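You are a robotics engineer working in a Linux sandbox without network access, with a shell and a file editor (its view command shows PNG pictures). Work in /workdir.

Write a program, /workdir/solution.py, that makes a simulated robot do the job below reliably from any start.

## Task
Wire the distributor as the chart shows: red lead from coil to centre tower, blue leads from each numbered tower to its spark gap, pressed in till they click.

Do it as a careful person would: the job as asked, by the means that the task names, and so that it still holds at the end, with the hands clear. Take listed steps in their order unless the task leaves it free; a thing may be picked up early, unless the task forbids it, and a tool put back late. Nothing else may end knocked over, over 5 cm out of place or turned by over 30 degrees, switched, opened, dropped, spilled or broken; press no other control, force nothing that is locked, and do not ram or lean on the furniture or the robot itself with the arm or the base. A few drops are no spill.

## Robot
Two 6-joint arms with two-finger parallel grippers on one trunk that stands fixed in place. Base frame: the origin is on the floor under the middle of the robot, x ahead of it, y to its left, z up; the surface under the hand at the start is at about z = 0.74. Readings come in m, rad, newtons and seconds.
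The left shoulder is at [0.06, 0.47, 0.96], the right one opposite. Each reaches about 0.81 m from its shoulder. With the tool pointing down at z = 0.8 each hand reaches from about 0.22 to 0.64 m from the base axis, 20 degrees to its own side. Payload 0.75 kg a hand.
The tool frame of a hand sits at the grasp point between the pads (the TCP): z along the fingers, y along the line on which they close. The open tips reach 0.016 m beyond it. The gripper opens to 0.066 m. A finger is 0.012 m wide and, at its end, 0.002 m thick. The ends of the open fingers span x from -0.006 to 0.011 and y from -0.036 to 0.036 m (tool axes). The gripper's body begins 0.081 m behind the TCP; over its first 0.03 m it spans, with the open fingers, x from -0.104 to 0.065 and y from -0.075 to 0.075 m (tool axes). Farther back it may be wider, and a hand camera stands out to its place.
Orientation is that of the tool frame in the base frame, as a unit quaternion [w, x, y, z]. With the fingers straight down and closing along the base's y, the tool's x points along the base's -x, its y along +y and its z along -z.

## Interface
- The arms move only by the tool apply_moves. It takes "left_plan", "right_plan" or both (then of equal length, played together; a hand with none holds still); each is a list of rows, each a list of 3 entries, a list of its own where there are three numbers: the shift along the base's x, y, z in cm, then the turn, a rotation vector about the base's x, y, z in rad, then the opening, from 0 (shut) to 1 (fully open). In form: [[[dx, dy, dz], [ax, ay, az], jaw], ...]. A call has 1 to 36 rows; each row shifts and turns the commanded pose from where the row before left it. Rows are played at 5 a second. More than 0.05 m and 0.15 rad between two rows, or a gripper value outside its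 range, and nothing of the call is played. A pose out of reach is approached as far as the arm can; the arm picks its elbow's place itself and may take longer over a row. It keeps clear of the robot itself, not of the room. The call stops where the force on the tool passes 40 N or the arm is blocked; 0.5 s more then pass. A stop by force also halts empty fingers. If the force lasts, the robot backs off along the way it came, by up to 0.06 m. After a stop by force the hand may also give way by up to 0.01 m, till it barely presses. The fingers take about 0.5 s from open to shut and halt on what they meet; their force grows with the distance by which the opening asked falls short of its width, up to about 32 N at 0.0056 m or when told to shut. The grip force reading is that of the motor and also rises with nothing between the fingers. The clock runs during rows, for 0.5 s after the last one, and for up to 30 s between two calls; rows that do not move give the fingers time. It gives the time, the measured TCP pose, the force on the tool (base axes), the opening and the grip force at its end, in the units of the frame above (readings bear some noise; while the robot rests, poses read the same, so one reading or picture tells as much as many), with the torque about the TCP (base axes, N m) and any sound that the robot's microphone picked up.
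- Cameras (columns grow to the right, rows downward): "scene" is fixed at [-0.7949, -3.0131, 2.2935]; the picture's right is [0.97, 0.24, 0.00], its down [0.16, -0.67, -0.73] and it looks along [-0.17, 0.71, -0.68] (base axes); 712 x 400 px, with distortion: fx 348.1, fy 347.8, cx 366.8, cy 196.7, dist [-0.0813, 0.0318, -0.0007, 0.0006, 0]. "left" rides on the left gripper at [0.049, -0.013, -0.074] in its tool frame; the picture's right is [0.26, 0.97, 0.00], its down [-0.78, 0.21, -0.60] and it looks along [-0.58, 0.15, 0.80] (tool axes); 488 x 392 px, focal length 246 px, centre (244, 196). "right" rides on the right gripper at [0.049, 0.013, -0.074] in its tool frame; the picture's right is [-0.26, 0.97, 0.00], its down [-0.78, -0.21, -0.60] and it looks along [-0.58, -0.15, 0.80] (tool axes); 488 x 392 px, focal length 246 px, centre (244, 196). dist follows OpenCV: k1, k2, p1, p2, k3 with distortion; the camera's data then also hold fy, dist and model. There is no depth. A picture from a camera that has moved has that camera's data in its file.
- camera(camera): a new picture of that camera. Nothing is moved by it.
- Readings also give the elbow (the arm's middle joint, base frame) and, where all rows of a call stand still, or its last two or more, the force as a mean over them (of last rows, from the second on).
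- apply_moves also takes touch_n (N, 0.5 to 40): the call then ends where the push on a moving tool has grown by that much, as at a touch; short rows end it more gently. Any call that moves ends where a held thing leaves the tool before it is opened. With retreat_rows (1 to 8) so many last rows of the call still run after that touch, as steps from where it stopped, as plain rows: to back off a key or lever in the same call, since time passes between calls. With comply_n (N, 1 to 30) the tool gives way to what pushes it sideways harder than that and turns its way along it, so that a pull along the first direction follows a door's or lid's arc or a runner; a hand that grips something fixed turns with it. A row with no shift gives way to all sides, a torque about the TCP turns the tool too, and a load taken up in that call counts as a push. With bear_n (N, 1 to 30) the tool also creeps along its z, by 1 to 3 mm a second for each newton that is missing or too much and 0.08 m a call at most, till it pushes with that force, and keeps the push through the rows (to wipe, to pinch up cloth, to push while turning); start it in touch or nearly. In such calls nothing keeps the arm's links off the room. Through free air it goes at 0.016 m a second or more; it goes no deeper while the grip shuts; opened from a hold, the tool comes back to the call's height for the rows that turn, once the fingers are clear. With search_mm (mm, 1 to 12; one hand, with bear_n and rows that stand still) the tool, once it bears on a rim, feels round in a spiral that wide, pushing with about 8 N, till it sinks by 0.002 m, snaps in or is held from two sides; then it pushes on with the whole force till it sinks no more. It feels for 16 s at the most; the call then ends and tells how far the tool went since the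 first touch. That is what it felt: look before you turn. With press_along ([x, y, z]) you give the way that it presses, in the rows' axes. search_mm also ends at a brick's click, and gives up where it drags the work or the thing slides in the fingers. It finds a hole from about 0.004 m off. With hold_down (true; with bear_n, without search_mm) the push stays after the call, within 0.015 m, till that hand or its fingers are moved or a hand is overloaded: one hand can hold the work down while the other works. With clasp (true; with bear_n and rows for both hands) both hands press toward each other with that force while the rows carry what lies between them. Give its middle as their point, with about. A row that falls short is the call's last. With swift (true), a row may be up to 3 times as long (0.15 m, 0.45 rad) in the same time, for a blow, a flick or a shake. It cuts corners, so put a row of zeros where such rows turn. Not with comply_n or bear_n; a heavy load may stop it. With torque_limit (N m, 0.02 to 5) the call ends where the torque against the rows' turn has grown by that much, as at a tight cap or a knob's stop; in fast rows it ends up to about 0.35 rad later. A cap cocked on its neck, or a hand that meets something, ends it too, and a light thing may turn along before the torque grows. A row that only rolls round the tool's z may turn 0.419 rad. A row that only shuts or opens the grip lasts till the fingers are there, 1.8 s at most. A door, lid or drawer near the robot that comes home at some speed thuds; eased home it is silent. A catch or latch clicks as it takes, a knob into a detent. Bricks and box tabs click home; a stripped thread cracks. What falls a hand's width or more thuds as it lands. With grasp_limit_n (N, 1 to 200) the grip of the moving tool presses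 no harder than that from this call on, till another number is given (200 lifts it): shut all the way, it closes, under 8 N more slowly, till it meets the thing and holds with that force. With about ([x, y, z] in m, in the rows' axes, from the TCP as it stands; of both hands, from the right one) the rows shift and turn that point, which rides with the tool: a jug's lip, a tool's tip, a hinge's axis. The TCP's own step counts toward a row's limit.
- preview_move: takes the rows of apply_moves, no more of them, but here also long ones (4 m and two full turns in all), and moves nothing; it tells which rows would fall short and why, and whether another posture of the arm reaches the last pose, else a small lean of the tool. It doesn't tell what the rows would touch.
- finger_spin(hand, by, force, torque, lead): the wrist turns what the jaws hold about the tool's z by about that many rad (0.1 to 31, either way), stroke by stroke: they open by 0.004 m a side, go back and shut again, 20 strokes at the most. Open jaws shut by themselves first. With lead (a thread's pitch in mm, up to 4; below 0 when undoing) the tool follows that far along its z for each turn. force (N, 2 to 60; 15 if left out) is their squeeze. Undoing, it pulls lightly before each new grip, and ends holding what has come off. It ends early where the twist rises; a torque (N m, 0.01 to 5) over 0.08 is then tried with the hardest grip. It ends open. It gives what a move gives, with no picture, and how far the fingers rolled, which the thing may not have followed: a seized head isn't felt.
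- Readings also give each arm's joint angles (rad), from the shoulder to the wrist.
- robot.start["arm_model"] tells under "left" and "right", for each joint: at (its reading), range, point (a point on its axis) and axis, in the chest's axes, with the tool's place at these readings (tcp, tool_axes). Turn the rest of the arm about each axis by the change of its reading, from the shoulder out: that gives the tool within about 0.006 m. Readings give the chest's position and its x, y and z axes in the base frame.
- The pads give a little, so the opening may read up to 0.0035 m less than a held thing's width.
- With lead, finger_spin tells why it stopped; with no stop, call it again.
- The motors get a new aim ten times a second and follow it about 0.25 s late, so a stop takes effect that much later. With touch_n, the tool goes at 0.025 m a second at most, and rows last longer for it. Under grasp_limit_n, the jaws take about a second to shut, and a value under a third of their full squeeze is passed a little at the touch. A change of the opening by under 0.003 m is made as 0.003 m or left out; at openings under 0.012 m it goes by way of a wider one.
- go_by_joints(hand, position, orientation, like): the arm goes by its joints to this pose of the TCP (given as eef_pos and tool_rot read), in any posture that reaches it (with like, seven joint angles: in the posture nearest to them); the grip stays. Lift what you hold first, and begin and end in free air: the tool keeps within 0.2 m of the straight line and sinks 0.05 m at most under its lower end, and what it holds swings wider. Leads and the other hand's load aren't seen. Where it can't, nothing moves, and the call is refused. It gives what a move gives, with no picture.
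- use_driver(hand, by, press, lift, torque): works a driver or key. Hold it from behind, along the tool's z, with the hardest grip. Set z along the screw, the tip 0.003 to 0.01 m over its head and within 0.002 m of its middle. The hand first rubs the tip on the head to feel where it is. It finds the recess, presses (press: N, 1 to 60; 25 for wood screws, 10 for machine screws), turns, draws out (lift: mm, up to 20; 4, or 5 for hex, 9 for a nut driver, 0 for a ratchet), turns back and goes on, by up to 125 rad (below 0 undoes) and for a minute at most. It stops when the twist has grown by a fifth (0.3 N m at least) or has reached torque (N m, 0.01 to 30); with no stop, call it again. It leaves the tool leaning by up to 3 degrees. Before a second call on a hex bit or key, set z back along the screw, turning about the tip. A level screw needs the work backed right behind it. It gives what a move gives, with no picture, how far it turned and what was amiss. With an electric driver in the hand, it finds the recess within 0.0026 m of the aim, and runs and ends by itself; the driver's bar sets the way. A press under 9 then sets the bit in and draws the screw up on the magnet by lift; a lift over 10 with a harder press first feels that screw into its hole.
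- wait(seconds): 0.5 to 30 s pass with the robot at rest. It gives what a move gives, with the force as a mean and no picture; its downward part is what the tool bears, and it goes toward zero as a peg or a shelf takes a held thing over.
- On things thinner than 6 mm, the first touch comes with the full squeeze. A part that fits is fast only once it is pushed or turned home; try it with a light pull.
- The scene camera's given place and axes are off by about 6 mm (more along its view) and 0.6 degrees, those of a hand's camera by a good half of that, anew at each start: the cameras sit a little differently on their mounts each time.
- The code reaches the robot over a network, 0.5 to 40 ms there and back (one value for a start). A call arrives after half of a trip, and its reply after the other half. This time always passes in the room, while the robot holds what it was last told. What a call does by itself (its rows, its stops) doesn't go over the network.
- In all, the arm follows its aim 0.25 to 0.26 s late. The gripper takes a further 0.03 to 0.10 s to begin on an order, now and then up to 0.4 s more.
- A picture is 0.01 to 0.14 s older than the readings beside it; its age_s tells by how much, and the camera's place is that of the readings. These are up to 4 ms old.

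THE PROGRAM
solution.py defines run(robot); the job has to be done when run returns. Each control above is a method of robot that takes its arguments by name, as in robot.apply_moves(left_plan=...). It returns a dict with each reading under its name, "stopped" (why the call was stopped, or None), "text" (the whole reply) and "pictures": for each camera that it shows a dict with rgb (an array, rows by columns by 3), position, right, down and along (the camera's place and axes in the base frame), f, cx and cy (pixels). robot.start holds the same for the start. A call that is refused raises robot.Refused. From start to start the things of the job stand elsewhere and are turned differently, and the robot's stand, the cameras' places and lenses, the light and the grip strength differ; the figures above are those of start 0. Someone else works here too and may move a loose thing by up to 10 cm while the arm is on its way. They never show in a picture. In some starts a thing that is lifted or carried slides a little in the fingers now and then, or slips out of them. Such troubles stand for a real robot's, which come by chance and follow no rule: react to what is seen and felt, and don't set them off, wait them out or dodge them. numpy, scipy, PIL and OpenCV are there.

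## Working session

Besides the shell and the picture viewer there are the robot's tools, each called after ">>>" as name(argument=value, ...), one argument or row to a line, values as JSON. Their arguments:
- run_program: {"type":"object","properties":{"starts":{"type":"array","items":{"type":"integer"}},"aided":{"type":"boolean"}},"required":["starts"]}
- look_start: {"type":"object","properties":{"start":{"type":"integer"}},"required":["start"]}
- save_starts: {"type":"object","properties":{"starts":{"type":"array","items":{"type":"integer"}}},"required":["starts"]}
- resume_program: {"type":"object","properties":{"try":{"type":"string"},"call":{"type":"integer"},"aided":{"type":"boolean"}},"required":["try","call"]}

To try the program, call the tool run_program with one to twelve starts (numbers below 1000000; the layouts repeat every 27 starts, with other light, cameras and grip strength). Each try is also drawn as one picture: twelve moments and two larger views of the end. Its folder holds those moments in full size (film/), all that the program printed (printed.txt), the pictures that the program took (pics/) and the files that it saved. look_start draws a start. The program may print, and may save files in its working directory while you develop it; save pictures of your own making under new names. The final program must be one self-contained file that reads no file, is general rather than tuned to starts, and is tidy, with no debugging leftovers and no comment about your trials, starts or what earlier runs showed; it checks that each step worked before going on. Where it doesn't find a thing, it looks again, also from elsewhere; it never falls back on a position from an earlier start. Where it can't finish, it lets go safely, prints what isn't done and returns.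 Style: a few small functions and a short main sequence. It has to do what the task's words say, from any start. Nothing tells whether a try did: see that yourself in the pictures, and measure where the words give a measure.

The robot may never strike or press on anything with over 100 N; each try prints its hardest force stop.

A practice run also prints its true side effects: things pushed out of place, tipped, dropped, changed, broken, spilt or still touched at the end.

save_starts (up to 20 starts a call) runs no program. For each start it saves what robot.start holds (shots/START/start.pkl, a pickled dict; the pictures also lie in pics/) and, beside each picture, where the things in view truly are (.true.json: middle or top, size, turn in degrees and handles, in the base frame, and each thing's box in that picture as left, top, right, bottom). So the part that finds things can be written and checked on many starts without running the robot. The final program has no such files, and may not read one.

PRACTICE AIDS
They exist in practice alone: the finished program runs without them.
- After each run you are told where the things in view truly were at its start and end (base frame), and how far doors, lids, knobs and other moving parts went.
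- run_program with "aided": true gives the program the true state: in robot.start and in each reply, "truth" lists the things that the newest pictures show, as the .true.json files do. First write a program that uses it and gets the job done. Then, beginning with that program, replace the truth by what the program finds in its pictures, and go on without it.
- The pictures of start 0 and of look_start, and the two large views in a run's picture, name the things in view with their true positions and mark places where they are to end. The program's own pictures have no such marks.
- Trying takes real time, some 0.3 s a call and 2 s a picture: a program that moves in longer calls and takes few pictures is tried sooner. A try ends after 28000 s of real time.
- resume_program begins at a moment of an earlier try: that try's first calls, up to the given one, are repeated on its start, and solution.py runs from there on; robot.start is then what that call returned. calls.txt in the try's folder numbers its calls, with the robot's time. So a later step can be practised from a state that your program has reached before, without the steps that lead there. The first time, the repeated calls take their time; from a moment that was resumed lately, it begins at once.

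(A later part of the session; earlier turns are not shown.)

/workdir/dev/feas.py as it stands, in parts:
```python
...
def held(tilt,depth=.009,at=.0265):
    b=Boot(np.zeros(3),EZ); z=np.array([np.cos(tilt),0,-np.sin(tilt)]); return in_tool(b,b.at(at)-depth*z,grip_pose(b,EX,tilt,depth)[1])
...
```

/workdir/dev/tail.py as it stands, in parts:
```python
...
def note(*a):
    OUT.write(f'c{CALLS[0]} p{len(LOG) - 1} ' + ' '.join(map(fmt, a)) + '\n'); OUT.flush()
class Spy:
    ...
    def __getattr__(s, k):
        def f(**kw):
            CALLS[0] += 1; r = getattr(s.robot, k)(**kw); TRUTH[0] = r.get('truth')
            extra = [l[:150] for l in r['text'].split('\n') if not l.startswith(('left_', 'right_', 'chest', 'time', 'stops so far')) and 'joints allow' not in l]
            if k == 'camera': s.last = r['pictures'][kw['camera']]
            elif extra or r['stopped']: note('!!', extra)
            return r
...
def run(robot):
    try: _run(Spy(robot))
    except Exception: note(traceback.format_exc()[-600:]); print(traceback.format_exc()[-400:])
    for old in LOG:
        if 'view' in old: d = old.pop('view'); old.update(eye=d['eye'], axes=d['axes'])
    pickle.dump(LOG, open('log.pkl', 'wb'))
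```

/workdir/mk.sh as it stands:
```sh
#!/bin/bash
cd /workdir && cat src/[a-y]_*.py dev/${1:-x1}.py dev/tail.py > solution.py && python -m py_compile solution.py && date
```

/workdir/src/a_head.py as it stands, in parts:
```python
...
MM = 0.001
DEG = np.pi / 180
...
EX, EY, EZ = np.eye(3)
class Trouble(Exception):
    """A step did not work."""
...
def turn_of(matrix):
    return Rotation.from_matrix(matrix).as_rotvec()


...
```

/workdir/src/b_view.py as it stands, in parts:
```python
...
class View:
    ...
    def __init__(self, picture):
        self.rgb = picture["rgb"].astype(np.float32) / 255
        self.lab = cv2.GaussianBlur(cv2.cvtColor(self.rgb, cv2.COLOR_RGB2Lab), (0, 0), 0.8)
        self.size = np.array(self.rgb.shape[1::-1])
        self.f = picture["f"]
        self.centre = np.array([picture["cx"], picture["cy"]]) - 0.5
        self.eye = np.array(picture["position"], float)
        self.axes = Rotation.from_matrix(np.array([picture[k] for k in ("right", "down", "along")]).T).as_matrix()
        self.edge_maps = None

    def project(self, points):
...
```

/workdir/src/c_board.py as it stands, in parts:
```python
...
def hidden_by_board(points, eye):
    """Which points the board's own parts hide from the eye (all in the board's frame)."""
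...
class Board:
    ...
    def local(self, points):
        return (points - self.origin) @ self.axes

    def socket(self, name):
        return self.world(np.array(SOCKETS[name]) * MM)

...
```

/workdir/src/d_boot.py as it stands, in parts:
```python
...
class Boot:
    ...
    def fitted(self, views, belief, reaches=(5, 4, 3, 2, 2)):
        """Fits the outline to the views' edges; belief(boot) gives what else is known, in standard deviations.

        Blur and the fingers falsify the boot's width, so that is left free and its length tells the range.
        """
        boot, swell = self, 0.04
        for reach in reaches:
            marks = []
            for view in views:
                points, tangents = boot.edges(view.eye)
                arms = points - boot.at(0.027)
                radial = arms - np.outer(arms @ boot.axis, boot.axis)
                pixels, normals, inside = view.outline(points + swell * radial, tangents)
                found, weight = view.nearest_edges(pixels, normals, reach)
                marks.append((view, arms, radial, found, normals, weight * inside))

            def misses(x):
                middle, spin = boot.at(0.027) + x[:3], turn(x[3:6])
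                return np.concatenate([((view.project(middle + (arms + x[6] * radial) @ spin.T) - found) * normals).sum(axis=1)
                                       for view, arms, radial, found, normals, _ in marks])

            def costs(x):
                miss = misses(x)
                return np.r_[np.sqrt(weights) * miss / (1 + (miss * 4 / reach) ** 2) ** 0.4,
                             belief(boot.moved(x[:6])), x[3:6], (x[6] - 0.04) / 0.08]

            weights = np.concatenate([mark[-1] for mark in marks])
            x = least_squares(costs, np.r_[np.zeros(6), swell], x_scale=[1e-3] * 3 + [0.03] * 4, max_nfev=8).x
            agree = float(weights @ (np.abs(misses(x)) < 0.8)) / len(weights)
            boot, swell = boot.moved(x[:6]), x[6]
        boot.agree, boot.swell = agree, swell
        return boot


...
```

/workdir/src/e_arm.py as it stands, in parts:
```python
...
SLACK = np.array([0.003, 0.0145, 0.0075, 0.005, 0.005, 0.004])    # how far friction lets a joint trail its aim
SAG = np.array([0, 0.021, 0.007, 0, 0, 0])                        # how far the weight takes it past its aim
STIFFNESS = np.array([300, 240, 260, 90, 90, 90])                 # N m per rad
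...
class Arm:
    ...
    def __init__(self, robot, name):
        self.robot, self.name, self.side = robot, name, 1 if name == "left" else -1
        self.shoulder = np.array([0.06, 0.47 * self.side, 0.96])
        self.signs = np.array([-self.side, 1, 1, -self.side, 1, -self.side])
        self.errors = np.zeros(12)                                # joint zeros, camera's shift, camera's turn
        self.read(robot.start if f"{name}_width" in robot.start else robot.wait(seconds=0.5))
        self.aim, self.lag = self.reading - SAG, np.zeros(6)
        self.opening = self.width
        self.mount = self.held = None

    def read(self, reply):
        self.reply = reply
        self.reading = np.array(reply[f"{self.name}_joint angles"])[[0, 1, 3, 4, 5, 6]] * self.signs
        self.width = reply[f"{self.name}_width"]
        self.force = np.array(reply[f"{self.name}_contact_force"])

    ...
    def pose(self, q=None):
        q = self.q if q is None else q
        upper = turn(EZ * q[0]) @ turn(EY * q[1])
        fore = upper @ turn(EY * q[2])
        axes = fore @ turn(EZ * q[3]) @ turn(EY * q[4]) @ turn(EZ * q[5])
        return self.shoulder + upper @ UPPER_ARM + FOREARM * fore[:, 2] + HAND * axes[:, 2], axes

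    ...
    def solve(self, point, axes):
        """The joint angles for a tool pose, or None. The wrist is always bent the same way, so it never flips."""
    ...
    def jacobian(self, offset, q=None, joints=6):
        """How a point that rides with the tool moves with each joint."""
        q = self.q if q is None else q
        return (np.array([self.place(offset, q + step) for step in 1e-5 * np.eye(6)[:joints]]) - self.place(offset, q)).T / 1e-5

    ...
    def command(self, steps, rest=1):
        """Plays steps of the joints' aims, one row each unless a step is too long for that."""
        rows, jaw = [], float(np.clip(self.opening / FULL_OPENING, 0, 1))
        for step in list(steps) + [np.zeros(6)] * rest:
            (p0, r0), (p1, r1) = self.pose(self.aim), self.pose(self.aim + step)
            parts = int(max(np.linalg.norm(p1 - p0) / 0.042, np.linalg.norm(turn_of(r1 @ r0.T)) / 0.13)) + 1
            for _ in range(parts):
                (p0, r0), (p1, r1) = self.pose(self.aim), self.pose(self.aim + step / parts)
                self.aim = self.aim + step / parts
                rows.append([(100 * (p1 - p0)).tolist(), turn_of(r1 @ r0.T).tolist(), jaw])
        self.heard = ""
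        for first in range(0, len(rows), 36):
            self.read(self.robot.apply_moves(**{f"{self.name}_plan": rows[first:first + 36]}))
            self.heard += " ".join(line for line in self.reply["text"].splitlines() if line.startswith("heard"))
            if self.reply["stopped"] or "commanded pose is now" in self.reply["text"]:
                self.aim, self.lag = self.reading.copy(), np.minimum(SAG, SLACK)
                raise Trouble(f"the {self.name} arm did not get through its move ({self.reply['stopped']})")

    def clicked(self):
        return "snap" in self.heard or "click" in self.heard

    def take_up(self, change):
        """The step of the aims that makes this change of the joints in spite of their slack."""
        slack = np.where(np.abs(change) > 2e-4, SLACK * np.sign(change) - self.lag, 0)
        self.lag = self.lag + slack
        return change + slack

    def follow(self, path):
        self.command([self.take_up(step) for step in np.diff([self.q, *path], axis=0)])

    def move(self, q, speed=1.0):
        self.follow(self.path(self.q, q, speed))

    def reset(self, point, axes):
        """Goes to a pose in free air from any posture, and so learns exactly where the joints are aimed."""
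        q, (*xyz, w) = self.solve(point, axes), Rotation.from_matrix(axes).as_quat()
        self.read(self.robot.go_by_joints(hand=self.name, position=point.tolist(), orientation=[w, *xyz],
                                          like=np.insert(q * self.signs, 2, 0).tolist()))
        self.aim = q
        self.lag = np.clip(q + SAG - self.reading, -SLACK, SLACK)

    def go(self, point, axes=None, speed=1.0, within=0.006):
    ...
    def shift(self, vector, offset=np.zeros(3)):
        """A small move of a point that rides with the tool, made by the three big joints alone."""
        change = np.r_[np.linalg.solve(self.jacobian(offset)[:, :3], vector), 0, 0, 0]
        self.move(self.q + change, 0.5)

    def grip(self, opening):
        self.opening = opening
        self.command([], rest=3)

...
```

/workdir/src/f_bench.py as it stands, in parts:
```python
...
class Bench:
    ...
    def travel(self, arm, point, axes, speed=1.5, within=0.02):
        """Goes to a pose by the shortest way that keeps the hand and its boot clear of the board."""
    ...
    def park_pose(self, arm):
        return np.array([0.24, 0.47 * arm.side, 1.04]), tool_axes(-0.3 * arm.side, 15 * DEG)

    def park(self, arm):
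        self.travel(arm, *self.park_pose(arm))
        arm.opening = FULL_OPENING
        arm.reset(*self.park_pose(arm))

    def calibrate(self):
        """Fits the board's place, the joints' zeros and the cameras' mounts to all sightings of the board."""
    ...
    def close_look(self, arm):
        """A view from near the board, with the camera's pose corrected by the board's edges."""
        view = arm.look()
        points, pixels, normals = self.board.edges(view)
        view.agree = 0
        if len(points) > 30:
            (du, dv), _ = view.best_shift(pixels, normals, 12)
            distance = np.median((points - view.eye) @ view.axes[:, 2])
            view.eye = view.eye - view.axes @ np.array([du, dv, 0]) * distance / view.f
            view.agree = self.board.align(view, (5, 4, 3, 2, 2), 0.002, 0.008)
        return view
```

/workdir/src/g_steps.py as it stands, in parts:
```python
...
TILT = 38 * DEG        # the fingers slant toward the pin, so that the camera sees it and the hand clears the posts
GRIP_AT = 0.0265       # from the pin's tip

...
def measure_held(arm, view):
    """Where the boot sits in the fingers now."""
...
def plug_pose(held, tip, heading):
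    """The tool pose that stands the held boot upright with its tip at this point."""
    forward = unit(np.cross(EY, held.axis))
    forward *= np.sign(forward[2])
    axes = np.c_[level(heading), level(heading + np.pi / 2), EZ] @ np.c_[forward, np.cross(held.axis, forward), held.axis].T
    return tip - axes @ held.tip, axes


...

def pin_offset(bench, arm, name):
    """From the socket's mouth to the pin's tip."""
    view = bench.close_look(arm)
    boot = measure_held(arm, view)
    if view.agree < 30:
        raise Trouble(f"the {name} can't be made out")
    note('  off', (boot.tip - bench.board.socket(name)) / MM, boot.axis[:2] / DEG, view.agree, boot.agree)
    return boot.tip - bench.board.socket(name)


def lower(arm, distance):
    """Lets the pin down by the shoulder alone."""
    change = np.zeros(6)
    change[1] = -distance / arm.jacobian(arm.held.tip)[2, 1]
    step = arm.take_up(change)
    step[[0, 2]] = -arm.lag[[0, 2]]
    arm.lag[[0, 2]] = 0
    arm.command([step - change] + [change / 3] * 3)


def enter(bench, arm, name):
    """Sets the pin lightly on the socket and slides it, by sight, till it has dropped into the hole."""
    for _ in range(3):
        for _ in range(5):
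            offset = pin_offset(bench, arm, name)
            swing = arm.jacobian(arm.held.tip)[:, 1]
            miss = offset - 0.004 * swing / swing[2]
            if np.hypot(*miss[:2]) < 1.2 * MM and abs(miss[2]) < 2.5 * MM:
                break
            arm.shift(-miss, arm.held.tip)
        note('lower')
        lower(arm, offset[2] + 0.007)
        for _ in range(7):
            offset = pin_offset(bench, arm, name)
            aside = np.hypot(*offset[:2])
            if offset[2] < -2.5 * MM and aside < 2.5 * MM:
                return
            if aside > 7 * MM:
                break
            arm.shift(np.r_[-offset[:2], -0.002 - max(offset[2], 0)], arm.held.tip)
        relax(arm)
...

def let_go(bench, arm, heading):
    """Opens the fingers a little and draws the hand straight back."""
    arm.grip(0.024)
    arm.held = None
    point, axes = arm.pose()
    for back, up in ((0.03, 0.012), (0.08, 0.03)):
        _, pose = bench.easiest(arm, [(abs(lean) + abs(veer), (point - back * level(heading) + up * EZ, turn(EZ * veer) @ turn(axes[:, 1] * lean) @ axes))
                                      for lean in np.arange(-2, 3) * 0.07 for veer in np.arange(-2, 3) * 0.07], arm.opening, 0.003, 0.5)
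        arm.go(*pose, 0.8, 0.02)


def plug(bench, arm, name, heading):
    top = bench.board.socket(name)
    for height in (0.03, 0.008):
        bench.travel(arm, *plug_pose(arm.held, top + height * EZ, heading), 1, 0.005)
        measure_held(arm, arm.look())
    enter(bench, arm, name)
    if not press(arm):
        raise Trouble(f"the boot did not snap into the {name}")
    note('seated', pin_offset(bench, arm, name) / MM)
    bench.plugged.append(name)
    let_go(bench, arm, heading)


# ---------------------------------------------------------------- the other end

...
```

>>> run_program(
  starts=[4,5,7,11],
)

```text
start 4: the program ran to its end; ended at 120 s after 69 calls; force stops 0; side effects: wj lead a is still touched; picture: runs/019_start4/film.png
truly, at the start (base frame, m): red ignition lead middle [0.457, 0.191, 0.744]; lead boot middle [0.349, 0.186, 0.748], turned -75.0 degrees; lead boot middle [0.361, 0.143, 0.748], turned -75.0 degrees; blue ignition lead middle [0.467, 0.293, 0.744]; lead boot middle [0.343, 0.302, 0.748], turned -84.0 degrees; lead boot middle [0.347, 0.258, 0.748], turned -84.0 degrees; blue ignition lead middle [0.488, -0.337, 0.744]; lead boot middle [0.381, -0.276, 0.748], turned -110.0 degrees; lead boot middle [0.366, -0.317, 0.748], turned -110.0 degrees; blue ignition lead middle [0.484, -0.426, 0.744]; lead boot middle [0.367, -0.384, 0.748], turned -100.0 degrees; lead boot middle [0.36, -0.427, 0.748], turned -100.0 degrees; blue ignition lead middle [0.557, -0.509, 0.744]; lead boot middle [0.436, -0.48, 0.748], turned -93.0 degrees; lead boot middle [0.434, -0.524, 0.748], turned -93.0 degrees
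truly, at the end (base frame, m): red ignition lead middle [0.488, 0.041, 0.983]; lead boot middle [0.53, 0.055, 0.898], turned -170.0 degrees; lead boot middle [0.49, 0.043, 0.866], turned -170.0 degrees; blue ignition lead middle [0.467, 0.293, 0.744]; lead boot middle [0.347, 0.258, 0.748], turned -84.0 degrees; blue ignition lead middle [0.488, -0.337, 0.744]; lead boot middle [0.381, -0.276, 0.748], turned -110.0 degrees; lead boot middle [0.366, -0.317, 0.748], turned -110.0 degrees; blue ignition lead middle [0.484, -0.426, 0.744]; lead boot middle [0.367, -0.384, 0.748], turned -100.0 degrees; lead boot middle [0.36, -0.427, 0.748], turned -100.0 degrees; blue ignition lead middle [0.557, -0.509, 0.744]; lead boot middle [0.436, -0.48, 0.748], turned -93.0 degrees; lead boot middle [0.434, -0.524, 0.748], turned -93.0 degrees; wiring chart middle [0.721, 0.026, 0.873], turned -74.0 degrees
 "solution.py", line 943, in plug
    note('seated', pin_offset(bench, arm, name) / MM)
                   ~~~~~~~~~~^^^^^^^^^^^^^^^^^^
  File "solution.py", line 857, in pin_offset
    boot = measure_held(arm, view)
  File "solution.py", line 772, in measure_held
    raise Trouble("the boot can't be made out between the fingers")
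<run_path>.Trouble: the boot can't be made out between the fingers

start 5: the program ran to its end; ended at 245 s after 159 calls; force stops 0; side effects: wj lead b is still touched; picture: runs/019_start5/film.png
truly, at the start (base frame, m): red ignition lead middle [0.4, 0.277, 0.744]; lead boot middle [0.292, 0.272, 0.748], turned -76.0 degrees; lead boot middle [0.303, 0.23, 0.748], turned -76.0 degrees; blue ignition lead middle [0.433, 0.44, 0.744]; lead boot middle [0.311, 0.416, 0.748], turned -69.0 degrees; lead boot middle [0.327, 0.375, 0.748], turned -69.0 degrees; blue ignition lead middle [0.454, -0.184, 0.744]; lead boot middle [0.333, -0.154, 0.748], turned -94.0 degrees; lead boot middle [0.33, -0.197, 0.748], turned -94.0 degrees; blue ignition lead middle [0.476, -0.314, 0.744]; lead boot middle [0.361, -0.267, 0.748], turned -102.0 degrees; lead boot middle [0.352, -0.31, 0.748], turned -102.0 degrees; blue ignition lead middle [0.441, -0.377, 0.744]; lead boot middle [0.319, -0.352, 0.748], turned -91.0 degrees; lead boot middle [0.318, -0.396, 0.748], turned -91.0 degrees
truly, at the end (base frame, m): red ignition lead middle [0.528, 0.103, 1.001]; lead boot middle [0.53, 0.155, 0.898], turned -170.0 degrees; lead boot middle [0.53, 0.051, 0.901], turned 160.0 degrees; blue ignition lead middle [0.443, 0.121, 0.92]; lead boot middle [0.44, 0.122, 0.779], turned -109.0 degrees; lead boot middle [0.418, 0.064, 0.831], turned -110.0 degrees; blue ignition lead middle [0.454, -0.184, 0.744]; lead boot middle [0.333, -0.154, 0.748], turned -94.0 degrees; lead boot middle [0.33, -0.197, 0.748], turned -94.0 degrees; blue ignition lead middle [0.476, -0.314, 0.744]; lead boot middle [0.361, -0.267, 0.748], turned -102.0 degrees;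 lead boot middle [0.352, -0.31, 0.748], turned -102.0 degrees; blue ignition lead middle [0.441, -0.377, 0.744]; lead boot middle [0.319, -0.352, 0.748], turned -91.0 degrees; lead boot middle [0.318, -0.396, 0.748], turned -91.0 degrees; wiring chart middle [0.746, 0.1, 0.873], turned -97.0 degrees
 "solution.py", line 943, in plug
    note('seated', pin_offset(bench, arm, name) / MM)
                   ~~~~~~~~~~^^^^^^^^^^^^^^^^^^
  File "solution.py", line 857, in pin_offset
    boot = measure_held(arm, view)
  File "solution.py", line 772, in measure_held
    raise Trouble("the boot can't be made out between the fingers")
<run_path>.Trouble: the boot can't be made out between the fingers

start 7: the program ran to its end; ended at 128 s after 70 calls; force stops 0; side effects: wj lead a is still touched; picture: runs/019_start7/film.png
truly, at the start (base frame, m): red ignition lead middle [0.325, 0.287, 0.747]; lead boot middle [0.26, 0.26, 0.748], turned -108.0 degrees; lead boot middle [0.285, 0.2, 0.748], turned -99.0 degrees; blue ignition lead middle [0.508, 0.418, 0.744]; lead boot middle [0.384, 0.431, 0.748], turned -86.0 degrees; lead boot middle [0.387, 0.388, 0.748], turned -86.0 degrees; blue ignition lead middle [0.409, -0.151, 0.744]; lead boot middle [0.29, -0.116, 0.748], turned -96.0 degrees; lead boot middle [0.285, -0.16, 0.748], turned -96.0 degrees; blue ignition lead middle [0.381, -0.254, 0.744]; lead boot middle [0.266, -0.207, 0.748], turned -102.0 degrees; lead boot middle [0.257, -0.25, 0.748], turned -102.0 degrees; blue ignition lead middle [0.401, -0.438, 0.744]; lead boot middle [0.305, -0.36, 0.748], turned -119.0 degrees; lead boot middle [0.284, -0.398, 0.748], turned -119.0 degrees
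truly, at the end (base frame, m): red ignition lead middle [0.535, 0.212, 0.937]; lead boot middle [0.48, 0.205, 0.898], turned -170.0 degrees; lead boot middle [0.52, 0.205, 0.856], turned 174.0 degrees; blue ignition lead middle [0.508, 0.418, 0.744]; lead boot middle [0.384, 0.431, 0.748], turned -86.0 degrees; lead boot middle [0.387, 0.388, 0.748], turned -86.0 degrees; blue ignition lead middle [0.409, -0.151, 0.744]; lead boot middle [0.29, -0.116, 0.748], turned -96.0 degrees; lead boot middle [0.285, -0.16, 0.748], turned -96.0 degrees; blue ignition lead middle [0.381, -0.254, 0.744]; lead boot middle [0.266, -0.207, 0.748], turned -102.0 degrees; lead boot middle [0.257, -0.25, 0.748], turned -102.0 degrees; blue ignition lead middle [0.401, -0.438, 0.744]; lead boot middle [0.305, -0.36, 0.748], turned -119.0 degrees; lead boot middle [0.284, -0.398, 0.748], turned -119.0 degrees; wiring chart middle [0.698, 0.183, 0.873], turned -92.0 degrees
 "solution.py", line 943, in plug
    note('seated', pin_offset(bench, arm, name) / MM)
                   ~~~~~~~~~~^^^^^^^^^^^^^^^^^^
  File "solution.py", line 857, in pin_offset
    boot = measure_held(arm, view)
  File "solution.py", line 772, in measure_held
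    raise Trouble("the boot can't be made out between the fingers")
<run_path>.Trouble: the boot can't be made out between the fingers

start 11: the program ran to its end; ended at 267 s after 174 calls; force stops 0; side effects: wj lead b is still touched; picture: runs/019_start11/film.png
truly, at the start (base frame, m): red ignition lead middle [0.376, 0.285, 0.744]; lead boot middle [0.282, 0.267, 0.748], turned -80.0 degrees; lead boot middle [0.287, 0.225, 0.748], turned -79.0 degrees; blue ignition lead middle [0.388, 0.413, 0.744]; lead boot middle [0.265, 0.428, 0.748], turned -87.0 degrees; lead boot middle [0.267, 0.384, 0.748], turned -87.0 degrees; blue ignition lead middle [0.421, -0.104, 0.745]; lead boot middle [0.294, -0.105, 0.748], turned -67.0 degrees; lead boot middle [0.311, -0.146, 0.748], turned -67.0 degrees; blue ignition lead middle [0.387, -0.291, 0.744]; lead boot middle [0.282, -0.225, 0.748], turned -112.0 degrees; lead boot middle [0.265, -0.266, 0.748], turned -112.0 degrees; blue ignition lead middle [0.482, -0.42, 0.744]; lead boot middle [0.37, -0.368, 0.748], turned -105.0 degrees; lead boot middle [0.359, -0.41, 0.748], turned -105.0 degrees; wiring chart middle [0.682, -0.029, 0.873], turned -82.0 degrees
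truly, at the end (base frame, m): red ignition lead middle [0.496, 0.147, 0.992]; lead boot middle [0.48, 0.101, 0.901], turned 128.0 degrees; blue ignition lead middle [0.382, 0.176, 0.92]; lead boot middle [0.387, 0.172, 0.779], turned -108.0 degrees; lead boot middle [0.367, 0.115, 0.832], turned -110.0 degrees; blue ignition lead middle [0.421, -0.104, 0.745]; lead boot middle [0.311, -0.146, 0.748], turned -67.0 degrees; blue ignition lead middle [0.387, -0.291, 0.744]; lead boot middle [0.282, -0.225, 0.748], turned -112.0 degrees; lead boot middle [0.265, -0.266, 0.748], turned -112.0 degrees; blue ignition lead middle [0.482, -0.42, 0.744]; lead boot middle [0.37, -0.368, 0.748], turned -105.0 degrees; lead boot middle [0.359, -0.41, 0.748], turned -105.0 degrees; wiring chart middle [0.682, -0.029, 0.873], turned -82.0 degrees
     ~~~~^^^^^^^^^^^^
  File "solution.py", line 1054, in run
    heading = first_end(bench, arm, colour, side, a, wa * DEG)
  File "solution.py", line 1034, in first_end
    plug(bench, arm, name, heading)
    ~~~~^^^^^^^^^^^^^^^^^^^^^^^^^^^
  File "solution.py", line 942, in plug
    raise Trouble(f"the boot did not snap into the {name}")
<run_path>.Trouble: the boot did not snap into the gap 1
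```

```bash
cd /workdir; cat > dev/n.sh <<'EOF'
#!/bin/bash
# n.sh RUN [from-line-pattern]
grep -v '^ \|^<run\|^$' /workdir/runs/$1/notes.txt | sed 's/  */ /g; s/\[ /[/g; s/ \]/]/g' | cut -c1-${W:-170}
EOF
chmod +x dev/n.sh; dev/n.sh 019_start11 | sed -n '/===== centre/,$p'; dev/n.sh 019_start7 | tail -22; dev/n.sh 019_start5 | sed -n '/===== gap 1/,$p' | tail -14
```

```text
c72 p22 ===== centre tower 127.90
c72 p22 tilts (1.58 0.92 0.50 0.83)
c76 p23 hanging -15.00 (([38.5 100.6 144.5] [-0.145 0.004 0.989] red 0.93) ([-12.2 129.6 154.9] [-0.159 -0.295 0.942] red 0.31))
c76 p23 take 45.00 38.00 0.56
c78 p24 refound [36.7 100.9 144.7] [-0.211 0.019 0.977] 0.83
c80 p25 refound [36.6 100.9 144.6] [-0.21 0.02 0.978] 0.78
c83 p26 held [19.5 0.2 23.8] [-0.792 0.003 -0.61] 0.02
c83 p26 heading -19.28 1.91
c88 p29 off [-0.2 -3.1 6.8] [0.443 -0.142] 163.17 0.91
c90 p30 off [0.2 -0.6 5.3] [0.539 -0.153] 162.74 0.95
c90 p30 lower
c92 p31 off [0.652 -0.832 -0.854] [0.209 -0.361] 168.45 0.88
c94 p32 off [-0.3 0.2 -4.] [0.133 -0.772] 163.80 0.83
c95 p32 press [2.9 -3.1 5.5] [2. 7. 2. 9. -2. -14.] 
c96 p32 press [2.1 -0.9 8.3] [2. 8. 0. 12. -2. -15.] 
c97 p32 press [3.3 -2.3 11.6] [0. 12. -2. 9. 0. -10.] 
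c98 p32 !! (heard: snap)
c98 p32 press [6. -4.1 9.6] [2. 19. -2. 3. -4. -1.] heard: snap
c99 p32 press [0.8 -0.5 16.1] [2. 21. -2. 7. -4. -7.] 
c101 p33 off [-0.6 0.5 -14.] [1.176 -1.373] 158.42 0.62
c101 p33 seated [-0.6 0.5 -14.]
c109 p34 ===== gap 1 192.20
c115 p37 ((blue [0.266 0.428 0.747] 3.59 0.92) (blue [0.269 0.384 0.747] 4.25 0.92))
c115 p37 tilts (1.33 0.67 0.00 0.58)
c127 p40 held [19.8 0.5 28.4] [-0.779 -0.011 -0.627] 0.02
c127 p40 heading -19.28 0.00
c137 p45 off [-1.2 -1.6 8.1] [0.584 0.212] 268.73 0.84
c139 p46 off [3. -0.1 3.6] [0.504 -0.031] 254.47 0.79
c141 p47 off [-1.2 -2.5 5.9] [0.603 0.238] 256.66 0.81
c143 p48 off [2.7 -0.3 1.9] [0.405 -0.044] 260.58 0.79
c145 p49 off [-3.1 -2.2 5.1] [0.519 -0.002] 266.40 0.80
c146 p49 lower
c148 p50 off [3.2 0.1 -0.6] [-0.106 -0.756] 256.62 0.79
c150 p51 off [3.3 0.1 -0.5] [-0.269 -1.055] 250.94 0.78
c152 p52 off [3.3 0.1 -0.6] [-0.43 -0.919] 257.40 0.78
c154 p53 off [3. 0.2 -0.6] [-1.158 -1.2] 237.37 0.84
c156 p54 off [2.7 0.4 -0.6] [-1.7 -1.7] 247.88 0.82
c158 p55 off [-1.1 -0. -4.5] [-1.9 -1.7] 227.74 0.71
c159 p55 press [5.9 -3.7 8.7] [2. 4. 0. 6. -2. -7.] 
c160 p55 press [6.6 -3.9 8.6] [2. 7. 2. 16. -3. -15.] 
c161 p55 press [7.7 -5.3 10.2] [3. 7. 2. 18. -3. -19.] 
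c162 p55 press [5. -2.9 12.9] [3. 9. 2. 18. -3. -17.] 
c163 p55 press [3.9 -1.7 15.] [2. 9. 0. 13. -2. -7.] 
c164 p55 press [3.6 -1.9 16.8] [2. 9. -4. 2. -3. -1.] 
c165 p55 press [3.5 -1. 17.] [2. 11. -4. -1. -3. 4.] 
c166 p55 press [0.1 1.2 22.7] [2. 12. -4. 6. -2. -8.] 
c167 p55 press [4.6 -2.7 24.5] [2. 12. -4. 4. -2. 2.] 
c168 p55 press [2.2 -0.1 26.2] [3. 12. -4. 2. -3. -1.] 
c169 p55 press [5.8 -3.9 25.2] [2. 14. -5. 0. -2. -5.] 
c170 p55 press [1. -0.4 30.] [2. 16. -5. 2. 0. -10.] 
c171 p55 press [3.1 -2.5 31.6] [3. 18. -5. 4. -2. -5.] 
c172 p55 press [1.4 1. 33.9] [3. 19. -5. 6. -3. -8.] 
c173 p55 press [4.3 -1.2 35.5] [7. 21. -7. 0. -9. 0.] 
c174 p55 !! (heard: snap)
c174 p55 Traceback (most recent call last):
c30 p10 board [0.431 0.089 0.74] 0.46 10 [1.9 -0.6 0.3 -4.7 0.5 -2.5] [-0. 3.7 -1.6] [-0.2 -0.6 0.3 1.8 -0.8 2.5] [1.1 -4.6 0.8] 76.10
c30 p10 ===== coil 38.80
c36 p13 ((red [0.283 0.197 0.746] -8.68 0.88) (red [0.257 0.258 0.747] -17.22 0.86) (blue [0.381 0.427 0.747] 5.16 0.79) (blue [0.384 0.388 0.747] 4.23 0.68))
c36 p13 tilts (1.33 0.67 0.00 0.58)
c46 p16 held [19.7 0.5 27.5] [-0.778 0.001 -0.628] 0.01
c46 p16 heading -79.54 0.00
c56 p21 off [0.3 3. 4.5] [0.264 -1.372] 240.49 0.64
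c58 p22 off [0.4 -1.3 4.1] [0.4 -2.1] 231.88 0.62
c58 p22 lower
c60 p23 off [0.6 -0.4 -4.5] [1.3 -2.1] 212.74 0.55
c61 p23 press [-0.8 1.2 8.] [2. 4. 0. -2. 1. 0.] 
c62 p23 press [1.4 -0.5 9.1] [2. 9. 0. -4. 0. 3.] 
c63 p23 press [1.2 -0.9 11.6] [0. 10. 0. -4. -2. 2.] 
c64 p23 press [-0.3 -0.3 15.9] [2. 12. -1. -4. 0. 2.] 
c65 p23 press [2.3 -1.8 17.1] [2. 14. -1. -4. 0. 5.] 
c66 p23 press [2.5 -1.4 19.2] [0. 17. -1. -2. -4. -4.] 
c67 p23 !! (heard: snap)
c67 p23 press [1.9 -0.6 20.9] [-2. 21. 0. -4. -9. 5.] heard: snap
c68 p23 press [0.5 -1.4 23.7] [-2. 21. 0. -2. -9. 3.] 
c70 p24 1054, in run
c146 p52 press [1.9 -2.2 2.] [6. -2. -2. -9. -11. 7.] 
c147 p52 press [2. -1. 2.9] [6. -2. 2. 2. -11. -6.] 
c148 p52 press [3. -2.7 5.7] [4. 2. 2. 9. -7. -13.] 
c149 p52 press [5. -3.9 6.3] [6. 4. 0. 5. -13. 1.] 
c150 p52 press [5.2 -4.3 7.5] [4. 11. -2. 5. -11. -2.] 
c151 p52 press [3.1 -2.9 8.4] [4. 14. -5. -2. -11. 8.] 
c152 p52 press [3. -2.3 10.1] [4. 16. -7. 0. -6. 1.] 
c153 p52 press [0.9 -1.3 14.5] [2. 18. -7. 3. -6. -7.] 
c154 p52 press [1.5 -4.2 15.7] [2. 18. -7. 3. -6. -2.] 
c155 p52 press [0. -0.2 17.5] [4. 19. -7. 5. -7. -2.] 
c156 p52 !! (heard: snap)
c156 p52 press [7.4 -6.3 16.4] [4. 28. -7. 10. -7. -14.] heard: snap
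c157 p52 press [6.7 -6.2 16.9] [4. 28. -7. 10. -7. -14.] 
c159 p53 1054, in run
```

```bash
cd /workdir && python - <<'EOF'
p='src/e_arm.py'; s=open(p).read()
s=s.replace('''        self.aim, self.lag = self.reading - SAG, np.zeros(6)
''','''        self.slack, self.sag = SLACK, SAG
        self.aim, self.lag = self.reading - SAG, np.zeros(6)
''')
s=s.replace("self.aim, self.lag = self.reading.copy(), np.minimum(SAG, SLACK)","self.aim, self.lag = self.reading.copy(), np.minimum(self.sag, self.slack)")
s=s.replace("SLACK * np.sign(change) - self.lag","self.slack * np.sign(change) - self.lag")
s=s.replace("self.lag = np.clip(q + SAG - self.reading, -SLACK, SLACK)","self.lag = np.clip(q + self.sag - self.reading, -self.slack, self.slack)")
s=s.replace('''    def follow(self''','''    def feel_slack(self):
        """Rocks the joints a little in free air to learn their slack and sag in this posture."""
        trails = []
        for way in np.array([[1, 1, -1, 1, 1, 1], [-1, -1, 1, -1, -1, -1]]):
            self.command([(self.reading - self.sag + way * (1.3 * SLACK + 0.004) - self.aim) / 3] * 3)
            trails.append(self.aim - self.reading)
        self.sag, self.lag = -(trails[0] + trails[1]) / 2, (trails[1] - trails[0]) / 2
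        self.slack = np.clip(np.abs(self.lag), 0.4 * SLACK, 1.6 * SLACK)
        note('  slack', (self.slack * 1e3).round(), (self.sag * 1e3).round())

    def relax(self):
        """Takes the load off the hand without moving it."""
        self.lag = np.zeros(6)
        self.command([(self.reading - self.sag - self.aim) / 3] * 3)

    def follow(self''')
s=s.replace('''    def grip(self''','''    def lean(self, spin, offset):
        """A small turn about a point that rides with the tool."""
        spins = [turn_of(self.pose(self.q + step)[1] @ self.pose()[1].T) / 1e-5 for step in 1e-5 * np.eye(6)]
        slope = np.vstack([10 * self.jacobian(offset), np.transpose(spins)])
        self.move(self.q + np.linalg.solve(slope.T @ slope + 0.003 * np.eye(6), slope.T @ np.r_[0, 0, 0, spin]), 0.4)

    def grip(self''')
s=s.replace('''        self.heard = ""
        for first in range''','''        for first in range''')
s=s.replace('''            self.heard += " ".join(line for line in self.reply["text"].splitlines() if line.startswith("heard"))
''','''            self.snaps += any(line.startswith("heard") and ("snap" in line or "click" in line)
                              for line in self.reply["text"].splitlines())
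''')
s=s.replace('''    def clicked(self):
        return "snap" in self.heard or "click" in self.heard

''','')
s=s.replace("        self.opening = self.width\n","        self.opening, self.snaps = self.width, 0\n")
open(p,'w').write(s)

p='src/b_view.py'; s=open(p).read()
s=s.replace("        self.edge_maps = None\n","        self.edge_maps = self.board = None\n")
open(p,'w').write(s)
p='src/d_boot.py'; s=open(p).read()
s=s.replace('''                marks.append((view, arms, radial, found, normals, weight * inside))
''','''                if view.board:
                    inside &= ~hidden_by_board(view.board.local(points), view.board.local(view.eye))
                marks.append((view, arms, radial, found, normals, weight * inside))
                in_sight += max(inside.sum(), 0.7 * len(inside))
''').replace("            marks = []\n","            marks, in_sight = [], 0\n").replace("(np.abs(misses(x)) < 0.8)) / len(weights)","(np.abs(misses(x)) < 0.8)) / in_sight")
open(p,'w').write(s)
p='src/f_bench.py'; s=open(p).read()
s=s.replace("        view.agree = 0\n","        view.agree, view.board = 0, self.board\n")
s=s.replace("            arm.reset(*self.park_pose(arm))\n        for arm","            arm.reset(*self.park_pose(arm))\n            arm.feel_slack()\n        for arm")
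open(p,'w').write(s)

p='src/g_steps.py'; s=open(p).read()
s=s.replace("GRIP_AT = 0.0265 ","GRIP_AT = 0.0285 ")
a=s.index('def pin_offset'); b=s.index('def let_go')
s=s[:a]+'''def pin_offset(bench, arm, name):
    """From the socket's mouth to the pin's tip, and the turn that would set the boot upright."""
    view = bench.close_look(arm)
    boot = measure_held(arm, view)
    if view.agree < 30:
        raise Trouble(f"the {name} can't be made out")
    note('  off', ((boot.tip - bench.board.socket(name)) / MM).round(1), (boot.axis[:2] / DEG).round(1), int(view.agree), boot.agree)
    return boot.tip - bench.board.socket(name), np.cross(boot.axis, EZ)


def lower(arm, distance):
    """Lets the pin down by the shoulder alone."""
    change = np.zeros(6)
    change[1] = -distance / arm.jacobian(arm.held.tip)[2, 1]
    step = arm.take_up(change)
    step[[0, 2]] = -arm.lag[[0, 2]]
    arm.lag[[0, 2]] = 0
    arm.command([step - change] + [change / 3] * 3)


def hover(bench, arm, name):
    """Brings the pin just above the socket's mouth, with the boot upright; gives its height."""
    for attempt in range(6):
        offset, spin = pin_offset(bench, arm, name)
        swing = arm.jacobian(arm.held.tip)[:, 1]
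        miss = offset - 0.004 * swing / swing[2]
        if np.linalg.norm(spin) > 1.2 * DEG and attempt < 2:
            arm.lean(spin, arm.held.tip)
        elif attempt == 5 or np.hypot(*miss[:2]) < 1.2 * MM and abs(miss[2]) < 2.5 * MM:
            return offset[2]
        else:
            arm.shift(-miss * (1 if attempt < 2 else 0.7), arm.held.tip)


def enter(bench, arm, name):
    """Sets the pin lightly on the socket and slides it, by sight, till it has dropped into the hole."""
    for _ in range(3):
        lower(arm, hover(bench, arm, name) + 0.007)
        note('lowered')
        for _ in range(7):
            offset, spin = pin_offset(bench, arm, name)
            aside = np.hypot(*offset[:2])
            if offset[2] < -2.5 * MM and aside < 2.5 * MM:
                return spin
            if aside > 7 * MM:
                break
            arm.shift(np.r_[-offset[:2], -0.0015 - max(offset[2], 0)], arm.held.tip)
        arm.relax()
        arm.shift(0.006 * EZ, arm.held.tip)
    raise Trouble(f"the pin did not find the {name}")


def press(arm):
    """Pushes straight down, ever harder and giving way to the sides, till just after the boot has snapped in."""
    start, snaps, forces = arm.q, arm.snaps, []
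    try:
        for _ in range(20):
            last = arm.snaps > snaps
            step = arm.jacobian(arm.held.tip).T @ np.r_[0.5 * arm.force[:2], np.clip(arm.force[2] - 36, -4, 0)] / STIFFNESS
            step[3:] += 0.3 * (start - arm.q)[3:]
            arm.command([step / 2] * 2)
            forces.append(f'{arm.force[2]:.0f}/{np.hypot(*arm.force[:2]):.0f}' + '*' * (arm.snaps > snaps))
            if last:
                break
    except Trouble:
        pass
    arm.relax()
    note('  press', *forces)


def push_home(bench, arm, name, spin):
    snaps = arm.snaps
    for _ in range(3):
        if np.linalg.norm(spin) > 1.2 * DEG:
            arm.lean(spin, arm.held.tip)
        press(arm)
        offset, spin = pin_offset(bench, arm, name)
        note('  held', arm.held.tip / MM)
        if arm.snaps > snaps and offset[2] < -11 * MM:
            return
    raise Trouble(f"the boot did not snap into the {name}")


'''+s[b:]
a=s.index('def plug(bench'); b=s.index('# ---------------------------------------------------------------- the other end')
s=s[:a]+'''def plug(bench, arm, name, heading):
    top = bench.board.socket(name)
    bench.travel(arm, *plug_pose(arm.held, top + 0.03 * EZ, heading), 1, 0.01)
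    arm.feel_slack()
    measure_held(arm, bench.close_look(arm))
    arm.go(*plug_pose(arm.held, top + 0.008 * EZ, heading), 0.6, 0.005)
    push_home(bench, arm, name, enter(bench, arm, name))
    bench.plugged.append(name)
    let_go(bench, arm, heading)


'''+s[b:]
open(p,'w').write(s)
p='dev/tail.py'; s=open(p).read()
s=s.replace("and 'joints allow' not in l]","and 'joints allow' not in l and l != 'heard: snap']").replace("note(traceback.format_exc()[-600:]); print(traceback.format_exc()[-400:])","note('EXC', repr(sys.exc_info()[1])[:150], [f.name for f in traceback.extract_tb(sys.exc_info()[2])][2:], traceback.extract_tb(sys.exc_info()[2])[-1].lineno); print(repr(sys.exc_info()[1])[:150])")
open(p,'w').write(s)
EOF
./mk.sh
```

```text
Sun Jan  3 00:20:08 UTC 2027
```

>>> run_program(
  starts=[4,5,11,15],
)

```text
start 4: the program ran to its end; ended at 785 s after 538 calls; force stops 1, the hardest at 50 N; side effects: wj lead is still touched; picture: runs/020_start4/film.png
truly, at the start (base frame, m): red ignition lead middle [0.457, 0.191, 0.744]; lead boot middle [0.349, 0.186, 0.748], turned -75.0 degrees; lead boot middle [0.361, 0.143, 0.748], turned -75.0 degrees; blue ignition lead middle [0.467, 0.293, 0.744]; lead boot middle [0.343, 0.302, 0.748], turned -84.0 degrees; lead boot middle [0.347, 0.258, 0.748], turned -84.0 degrees; blue ignition lead middle [0.488, -0.337, 0.744]; lead boot middle [0.381, -0.276, 0.748], turned -110.0 degrees; lead boot middle [0.366, -0.317, 0.748], turned -110.0 degrees; blue ignition lead middle [0.484, -0.426, 0.744]; lead boot middle [0.367, -0.384, 0.748], turned -100.0 degrees; lead boot middle [0.36, -0.427, 0.748], turned -100.0 degrees; blue ignition lead middle [0.557, -0.509, 0.744];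 lead boot middle [0.436, -0.48, 0.748], turned -93.0 degrees; lead boot middle [0.434, -0.524, 0.748], turned -93.0 degrees
truly, at the end (base frame, m): red ignition lead middle [0.535, -0.001, 1.0]; lead boot middle [0.53, 0.055, 0.898], turned -169.0 degrees; lead boot middle [0.53, -0.049, 0.901], turned 180.0 degrees; blue ignition lead middle [0.466, -0.038, 0.975]; lead boot middle [0.553, -0.026, 0.895], turned -86.0 degrees; lead boot middle [0.418, -0.035, 0.831], turned -113.0 degrees; blue ignition lead middle [0.47, -0.113, 0.969]; lead boot middle [0.553, -0.074, 0.895], turned -37.0 degrees; lead boot middle [0.419, -0.141, 0.832], turned -9.0 degrees; blue ignition lead middle [0.42, -0.183, 0.95]; lead boot middle [0.417, -0.194, 0.831], turned -65.0 degrees; lead boot middle [0.505, -0.075, 0.895], turned -35.0 degrees; blue ignition lead middle [0.437, -0.059, 0.974]; lead boot middle [0.418, -0.088, 0.831], turned -72.0 degrees; lead boot middle [0.506, -0.026, 0.895], turned -20.0 degrees; wiring chart middle [0.721, 0.026, 0.873], turned -74.0 degrees
Trouble('the right arm did not get through its move (stopped in row 6 (right hand): the force on the tool passed its limit at 50 N (the readings are f

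start 5: the program ran to its end; ended at 331 s after 200 calls; force stops 1, the hardest at 40 N; side effects: wj lead is still touched; picture: runs/020_start5/film.png
truly, at the start (base frame, m): red ignition lead middle [0.4, 0.277, 0.744]; lead boot middle [0.292, 0.272, 0.748], turned -76.0 degrees; lead boot middle [0.303, 0.23, 0.748], turned -76.0 degrees; blue ignition lead middle [0.433, 0.44, 0.744]; lead boot middle [0.311, 0.416, 0.748], turned -69.0 degrees; lead boot middle [0.327, 0.375, 0.748], turned -69.0 degrees; blue ignition lead middle [0.454, -0.184, 0.744]; lead boot middle [0.333, -0.154, 0.748], turned -94.0 degrees; lead boot middle [0.33, -0.197, 0.748], turned -94.0 degrees; blue ignition lead middle [0.476, -0.314, 0.744]; lead boot middle [0.361, -0.267, 0.748], turned -102.0 degrees; lead boot middle [0.352, -0.31, 0.748], turned -102.0 degrees; blue ignition lead middle [0.441, -0.377, 0.744]; lead boot middle [0.319, -0.352, 0.748], turned -91.0 degrees; lead boot middle [0.318, -0.396, 0.748], turned -91.0 degrees
truly, at the end (base frame, m): red ignition lead middle [0.532, 0.098, 1.0]; lead boot middle [0.53, 0.05, 0.901], turned -177.0 degrees; blue ignition lead middle [0.429, 0.111, 0.946]; lead boot middle [0.553, 0.074, 0.895], turned -69.0 degrees; blue ignition lead middle [0.454, -0.184, 0.744]; lead boot middle [0.333, -0.154, 0.748], turned -94.0 degrees; lead boot middle [0.33, -0.197, 0.748], turned -94.0 degrees; blue ignition lead middle [0.476, -0.314, 0.744]; lead boot middle [0.361, -0.267, 0.748], turned -102.0 degrees; lead boot middle [0.352, -0.31, 0.748], turned -102.0 degrees; blue ignition lead middle [0.441, -0.377, 0.744]; lead boot middle [0.319, -0.352, 0.748], turned -91.0 degrees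; lead boot middle [0.318, -0.396, 0.748], turned -91.0 degrees; wiring chart middle [0.746, 0.1, 0.873], turned -97.0 degrees
Trouble('the left arm did not get through its move (stopped in row 14 (left hand): the force on the tool passed its limit at 40 N (the readings are fr

start 11: the program ran to its end; ended at 223 s after 130 calls; force stops 0; side effects: none; picture: runs/020_start11/film.png
truly, at the start (base frame, m): red ignition lead middle [0.376, 0.285, 0.744]; lead boot middle [0.282, 0.267, 0.748], turned -80.0 degrees; lead boot middle [0.287, 0.225, 0.748], turned -79.0 degrees; blue ignition lead middle [0.388, 0.413, 0.744]; lead boot middle [0.265, 0.428, 0.748], turned -87.0 degrees; lead boot middle [0.267, 0.384, 0.748], turned -87.0 degrees; blue ignition lead middle [0.421, -0.104, 0.745]; lead boot middle [0.294, -0.105, 0.748], turned -67.0 degrees; lead boot middle [0.311, -0.146, 0.748], turned -67.0 degrees; blue ignition lead middle [0.387, -0.291, 0.744]; lead boot middle [0.282, -0.225, 0.748], turned -112.0 degrees; lead boot middle [0.265, -0.266, 0.748], turned -112.0 degrees; blue ignition lead middle [0.482, -0.42, 0.744]; lead boot middle [0.37, -0.368, 0.748], turned -105.0 degrees; lead boot middle [0.359, -0.41, 0.748], turned -105.0 degrees; wiring chart middle [0.682, -0.029, 0.873], turned -82.0 degrees
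truly, at the end (base frame, m): blue ignition lead middle [0.387, 0.412, 0.744]; lead boot middle [0.265, 0.428, 0.748], turned -87.0 degrees; lead boot middle [0.266, 0.38, 0.748], turned -86.0 degrees; blue ignition lead middle [0.421, -0.104, 0.745]; lead boot middle [0.311, -0.146, 0.748], turned -67.0 degrees; blue ignition lead middle [0.387, -0.291, 0.744]; lead boot middle [0.282, -0.225, 0.748], turned -112.0 degrees; lead boot middle [0.265, -0.266, 0.748], turned -112.0 degrees; blue ignition lead middle [0.482, -0.42, 0.744]; lead boot middle [0.37, -0.368, 0.748], turned -105.0 degrees; lead boot middle [0.359, -0.41, 0.748], turned -105.0 degrees
Trouble('the left arm did not get through its move (stopped in row 7 (left hand): the held thing left the tool; the commanded pose is now the measured

start 15: the program ran to its end; ended at 265 s after 160 calls; force stops 0; side effects: wj lead b is still touched; picture: runs/020_start15/film.png
truly, at the start (base frame, m): red ignition lead middle [0.374, 0.221, 0.758]; lead boot middle [0.282, 0.273, 0.748], turned -109.0 degrees; lead boot middle [0.268, 0.231, 0.748], turned -109.0 degrees; blue ignition lead middle [0.43, 0.429, 0.744]; lead boot middle [0.31, 0.461, 0.748], turned -95.0 degrees; lead boot middle [0.306, 0.417, 0.748], turned -95.0 degrees; blue ignition lead middle [0.423, -0.125, 0.744]; lead boot middle [0.297, -0.141, 0.748], turned -59.0 degrees; lead boot middle [0.319, -0.178, 0.748], turned -59.0 degrees; blue ignition lead middle [0.523, -0.215, 0.744]; lead boot middle [0.399, -0.206, 0.748], turned -84.0 degrees; lead boot middle [0.404, -0.25, 0.748], turned -84.0 degrees; blue ignition lead middle [0.375, -0.34, 0.744]; lead boot middle [0.273, -0.27, 0.748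], turned -115.0 degrees; lead boot middle [0.254, -0.31, 0.748], turned -115.0 degrees; wiring chart middle [0.689, 0.138, 0.873], turned -89.0 degrees
truly, at the end (base frame, m): red ignition lead middle [0.478, 0.158, 1.0]; lead boot middle [0.48, 0.205, 0.898], turned -170.0 degrees; lead boot middle [0.48, 0.1, 0.901], turned 180.0 degrees; blue ignition lead middle [0.393, 0.171, 0.919]; lead boot middle [0.389, 0.169, 0.779], turned -110.0 degrees; lead boot middle [0.368, 0.115, 0.831], turned -111.0 degrees; blue ignition lead middle [0.423, -0.125, 0.744]; lead boot middle [0.297, -0.141, 0.748], turned -59.0 degrees; lead boot middle [0.319, -0.178, 0.748], turned -59.0 degrees; blue ignition lead middle [0.523, -0.215, 0.744]; lead boot middle [0.399, -0.206, 0.748], turned -84.0 degrees; lead boot middle [0.404, -0.25, 0.748], turned -84.0 degrees; blue ignition lead middle [0.375, -0.34, 0.744]; lead boot middle [0.273, -0.27, 0.748], turned -115.0 degrees; lead boot middle [0.254, -0.31, 0.748], turned -115.0 degrees; wiring chart middle [0.689, 0.138, 0.873], turned -89.0 degrees
Trouble("the boot can't be made out between the fingers")
```

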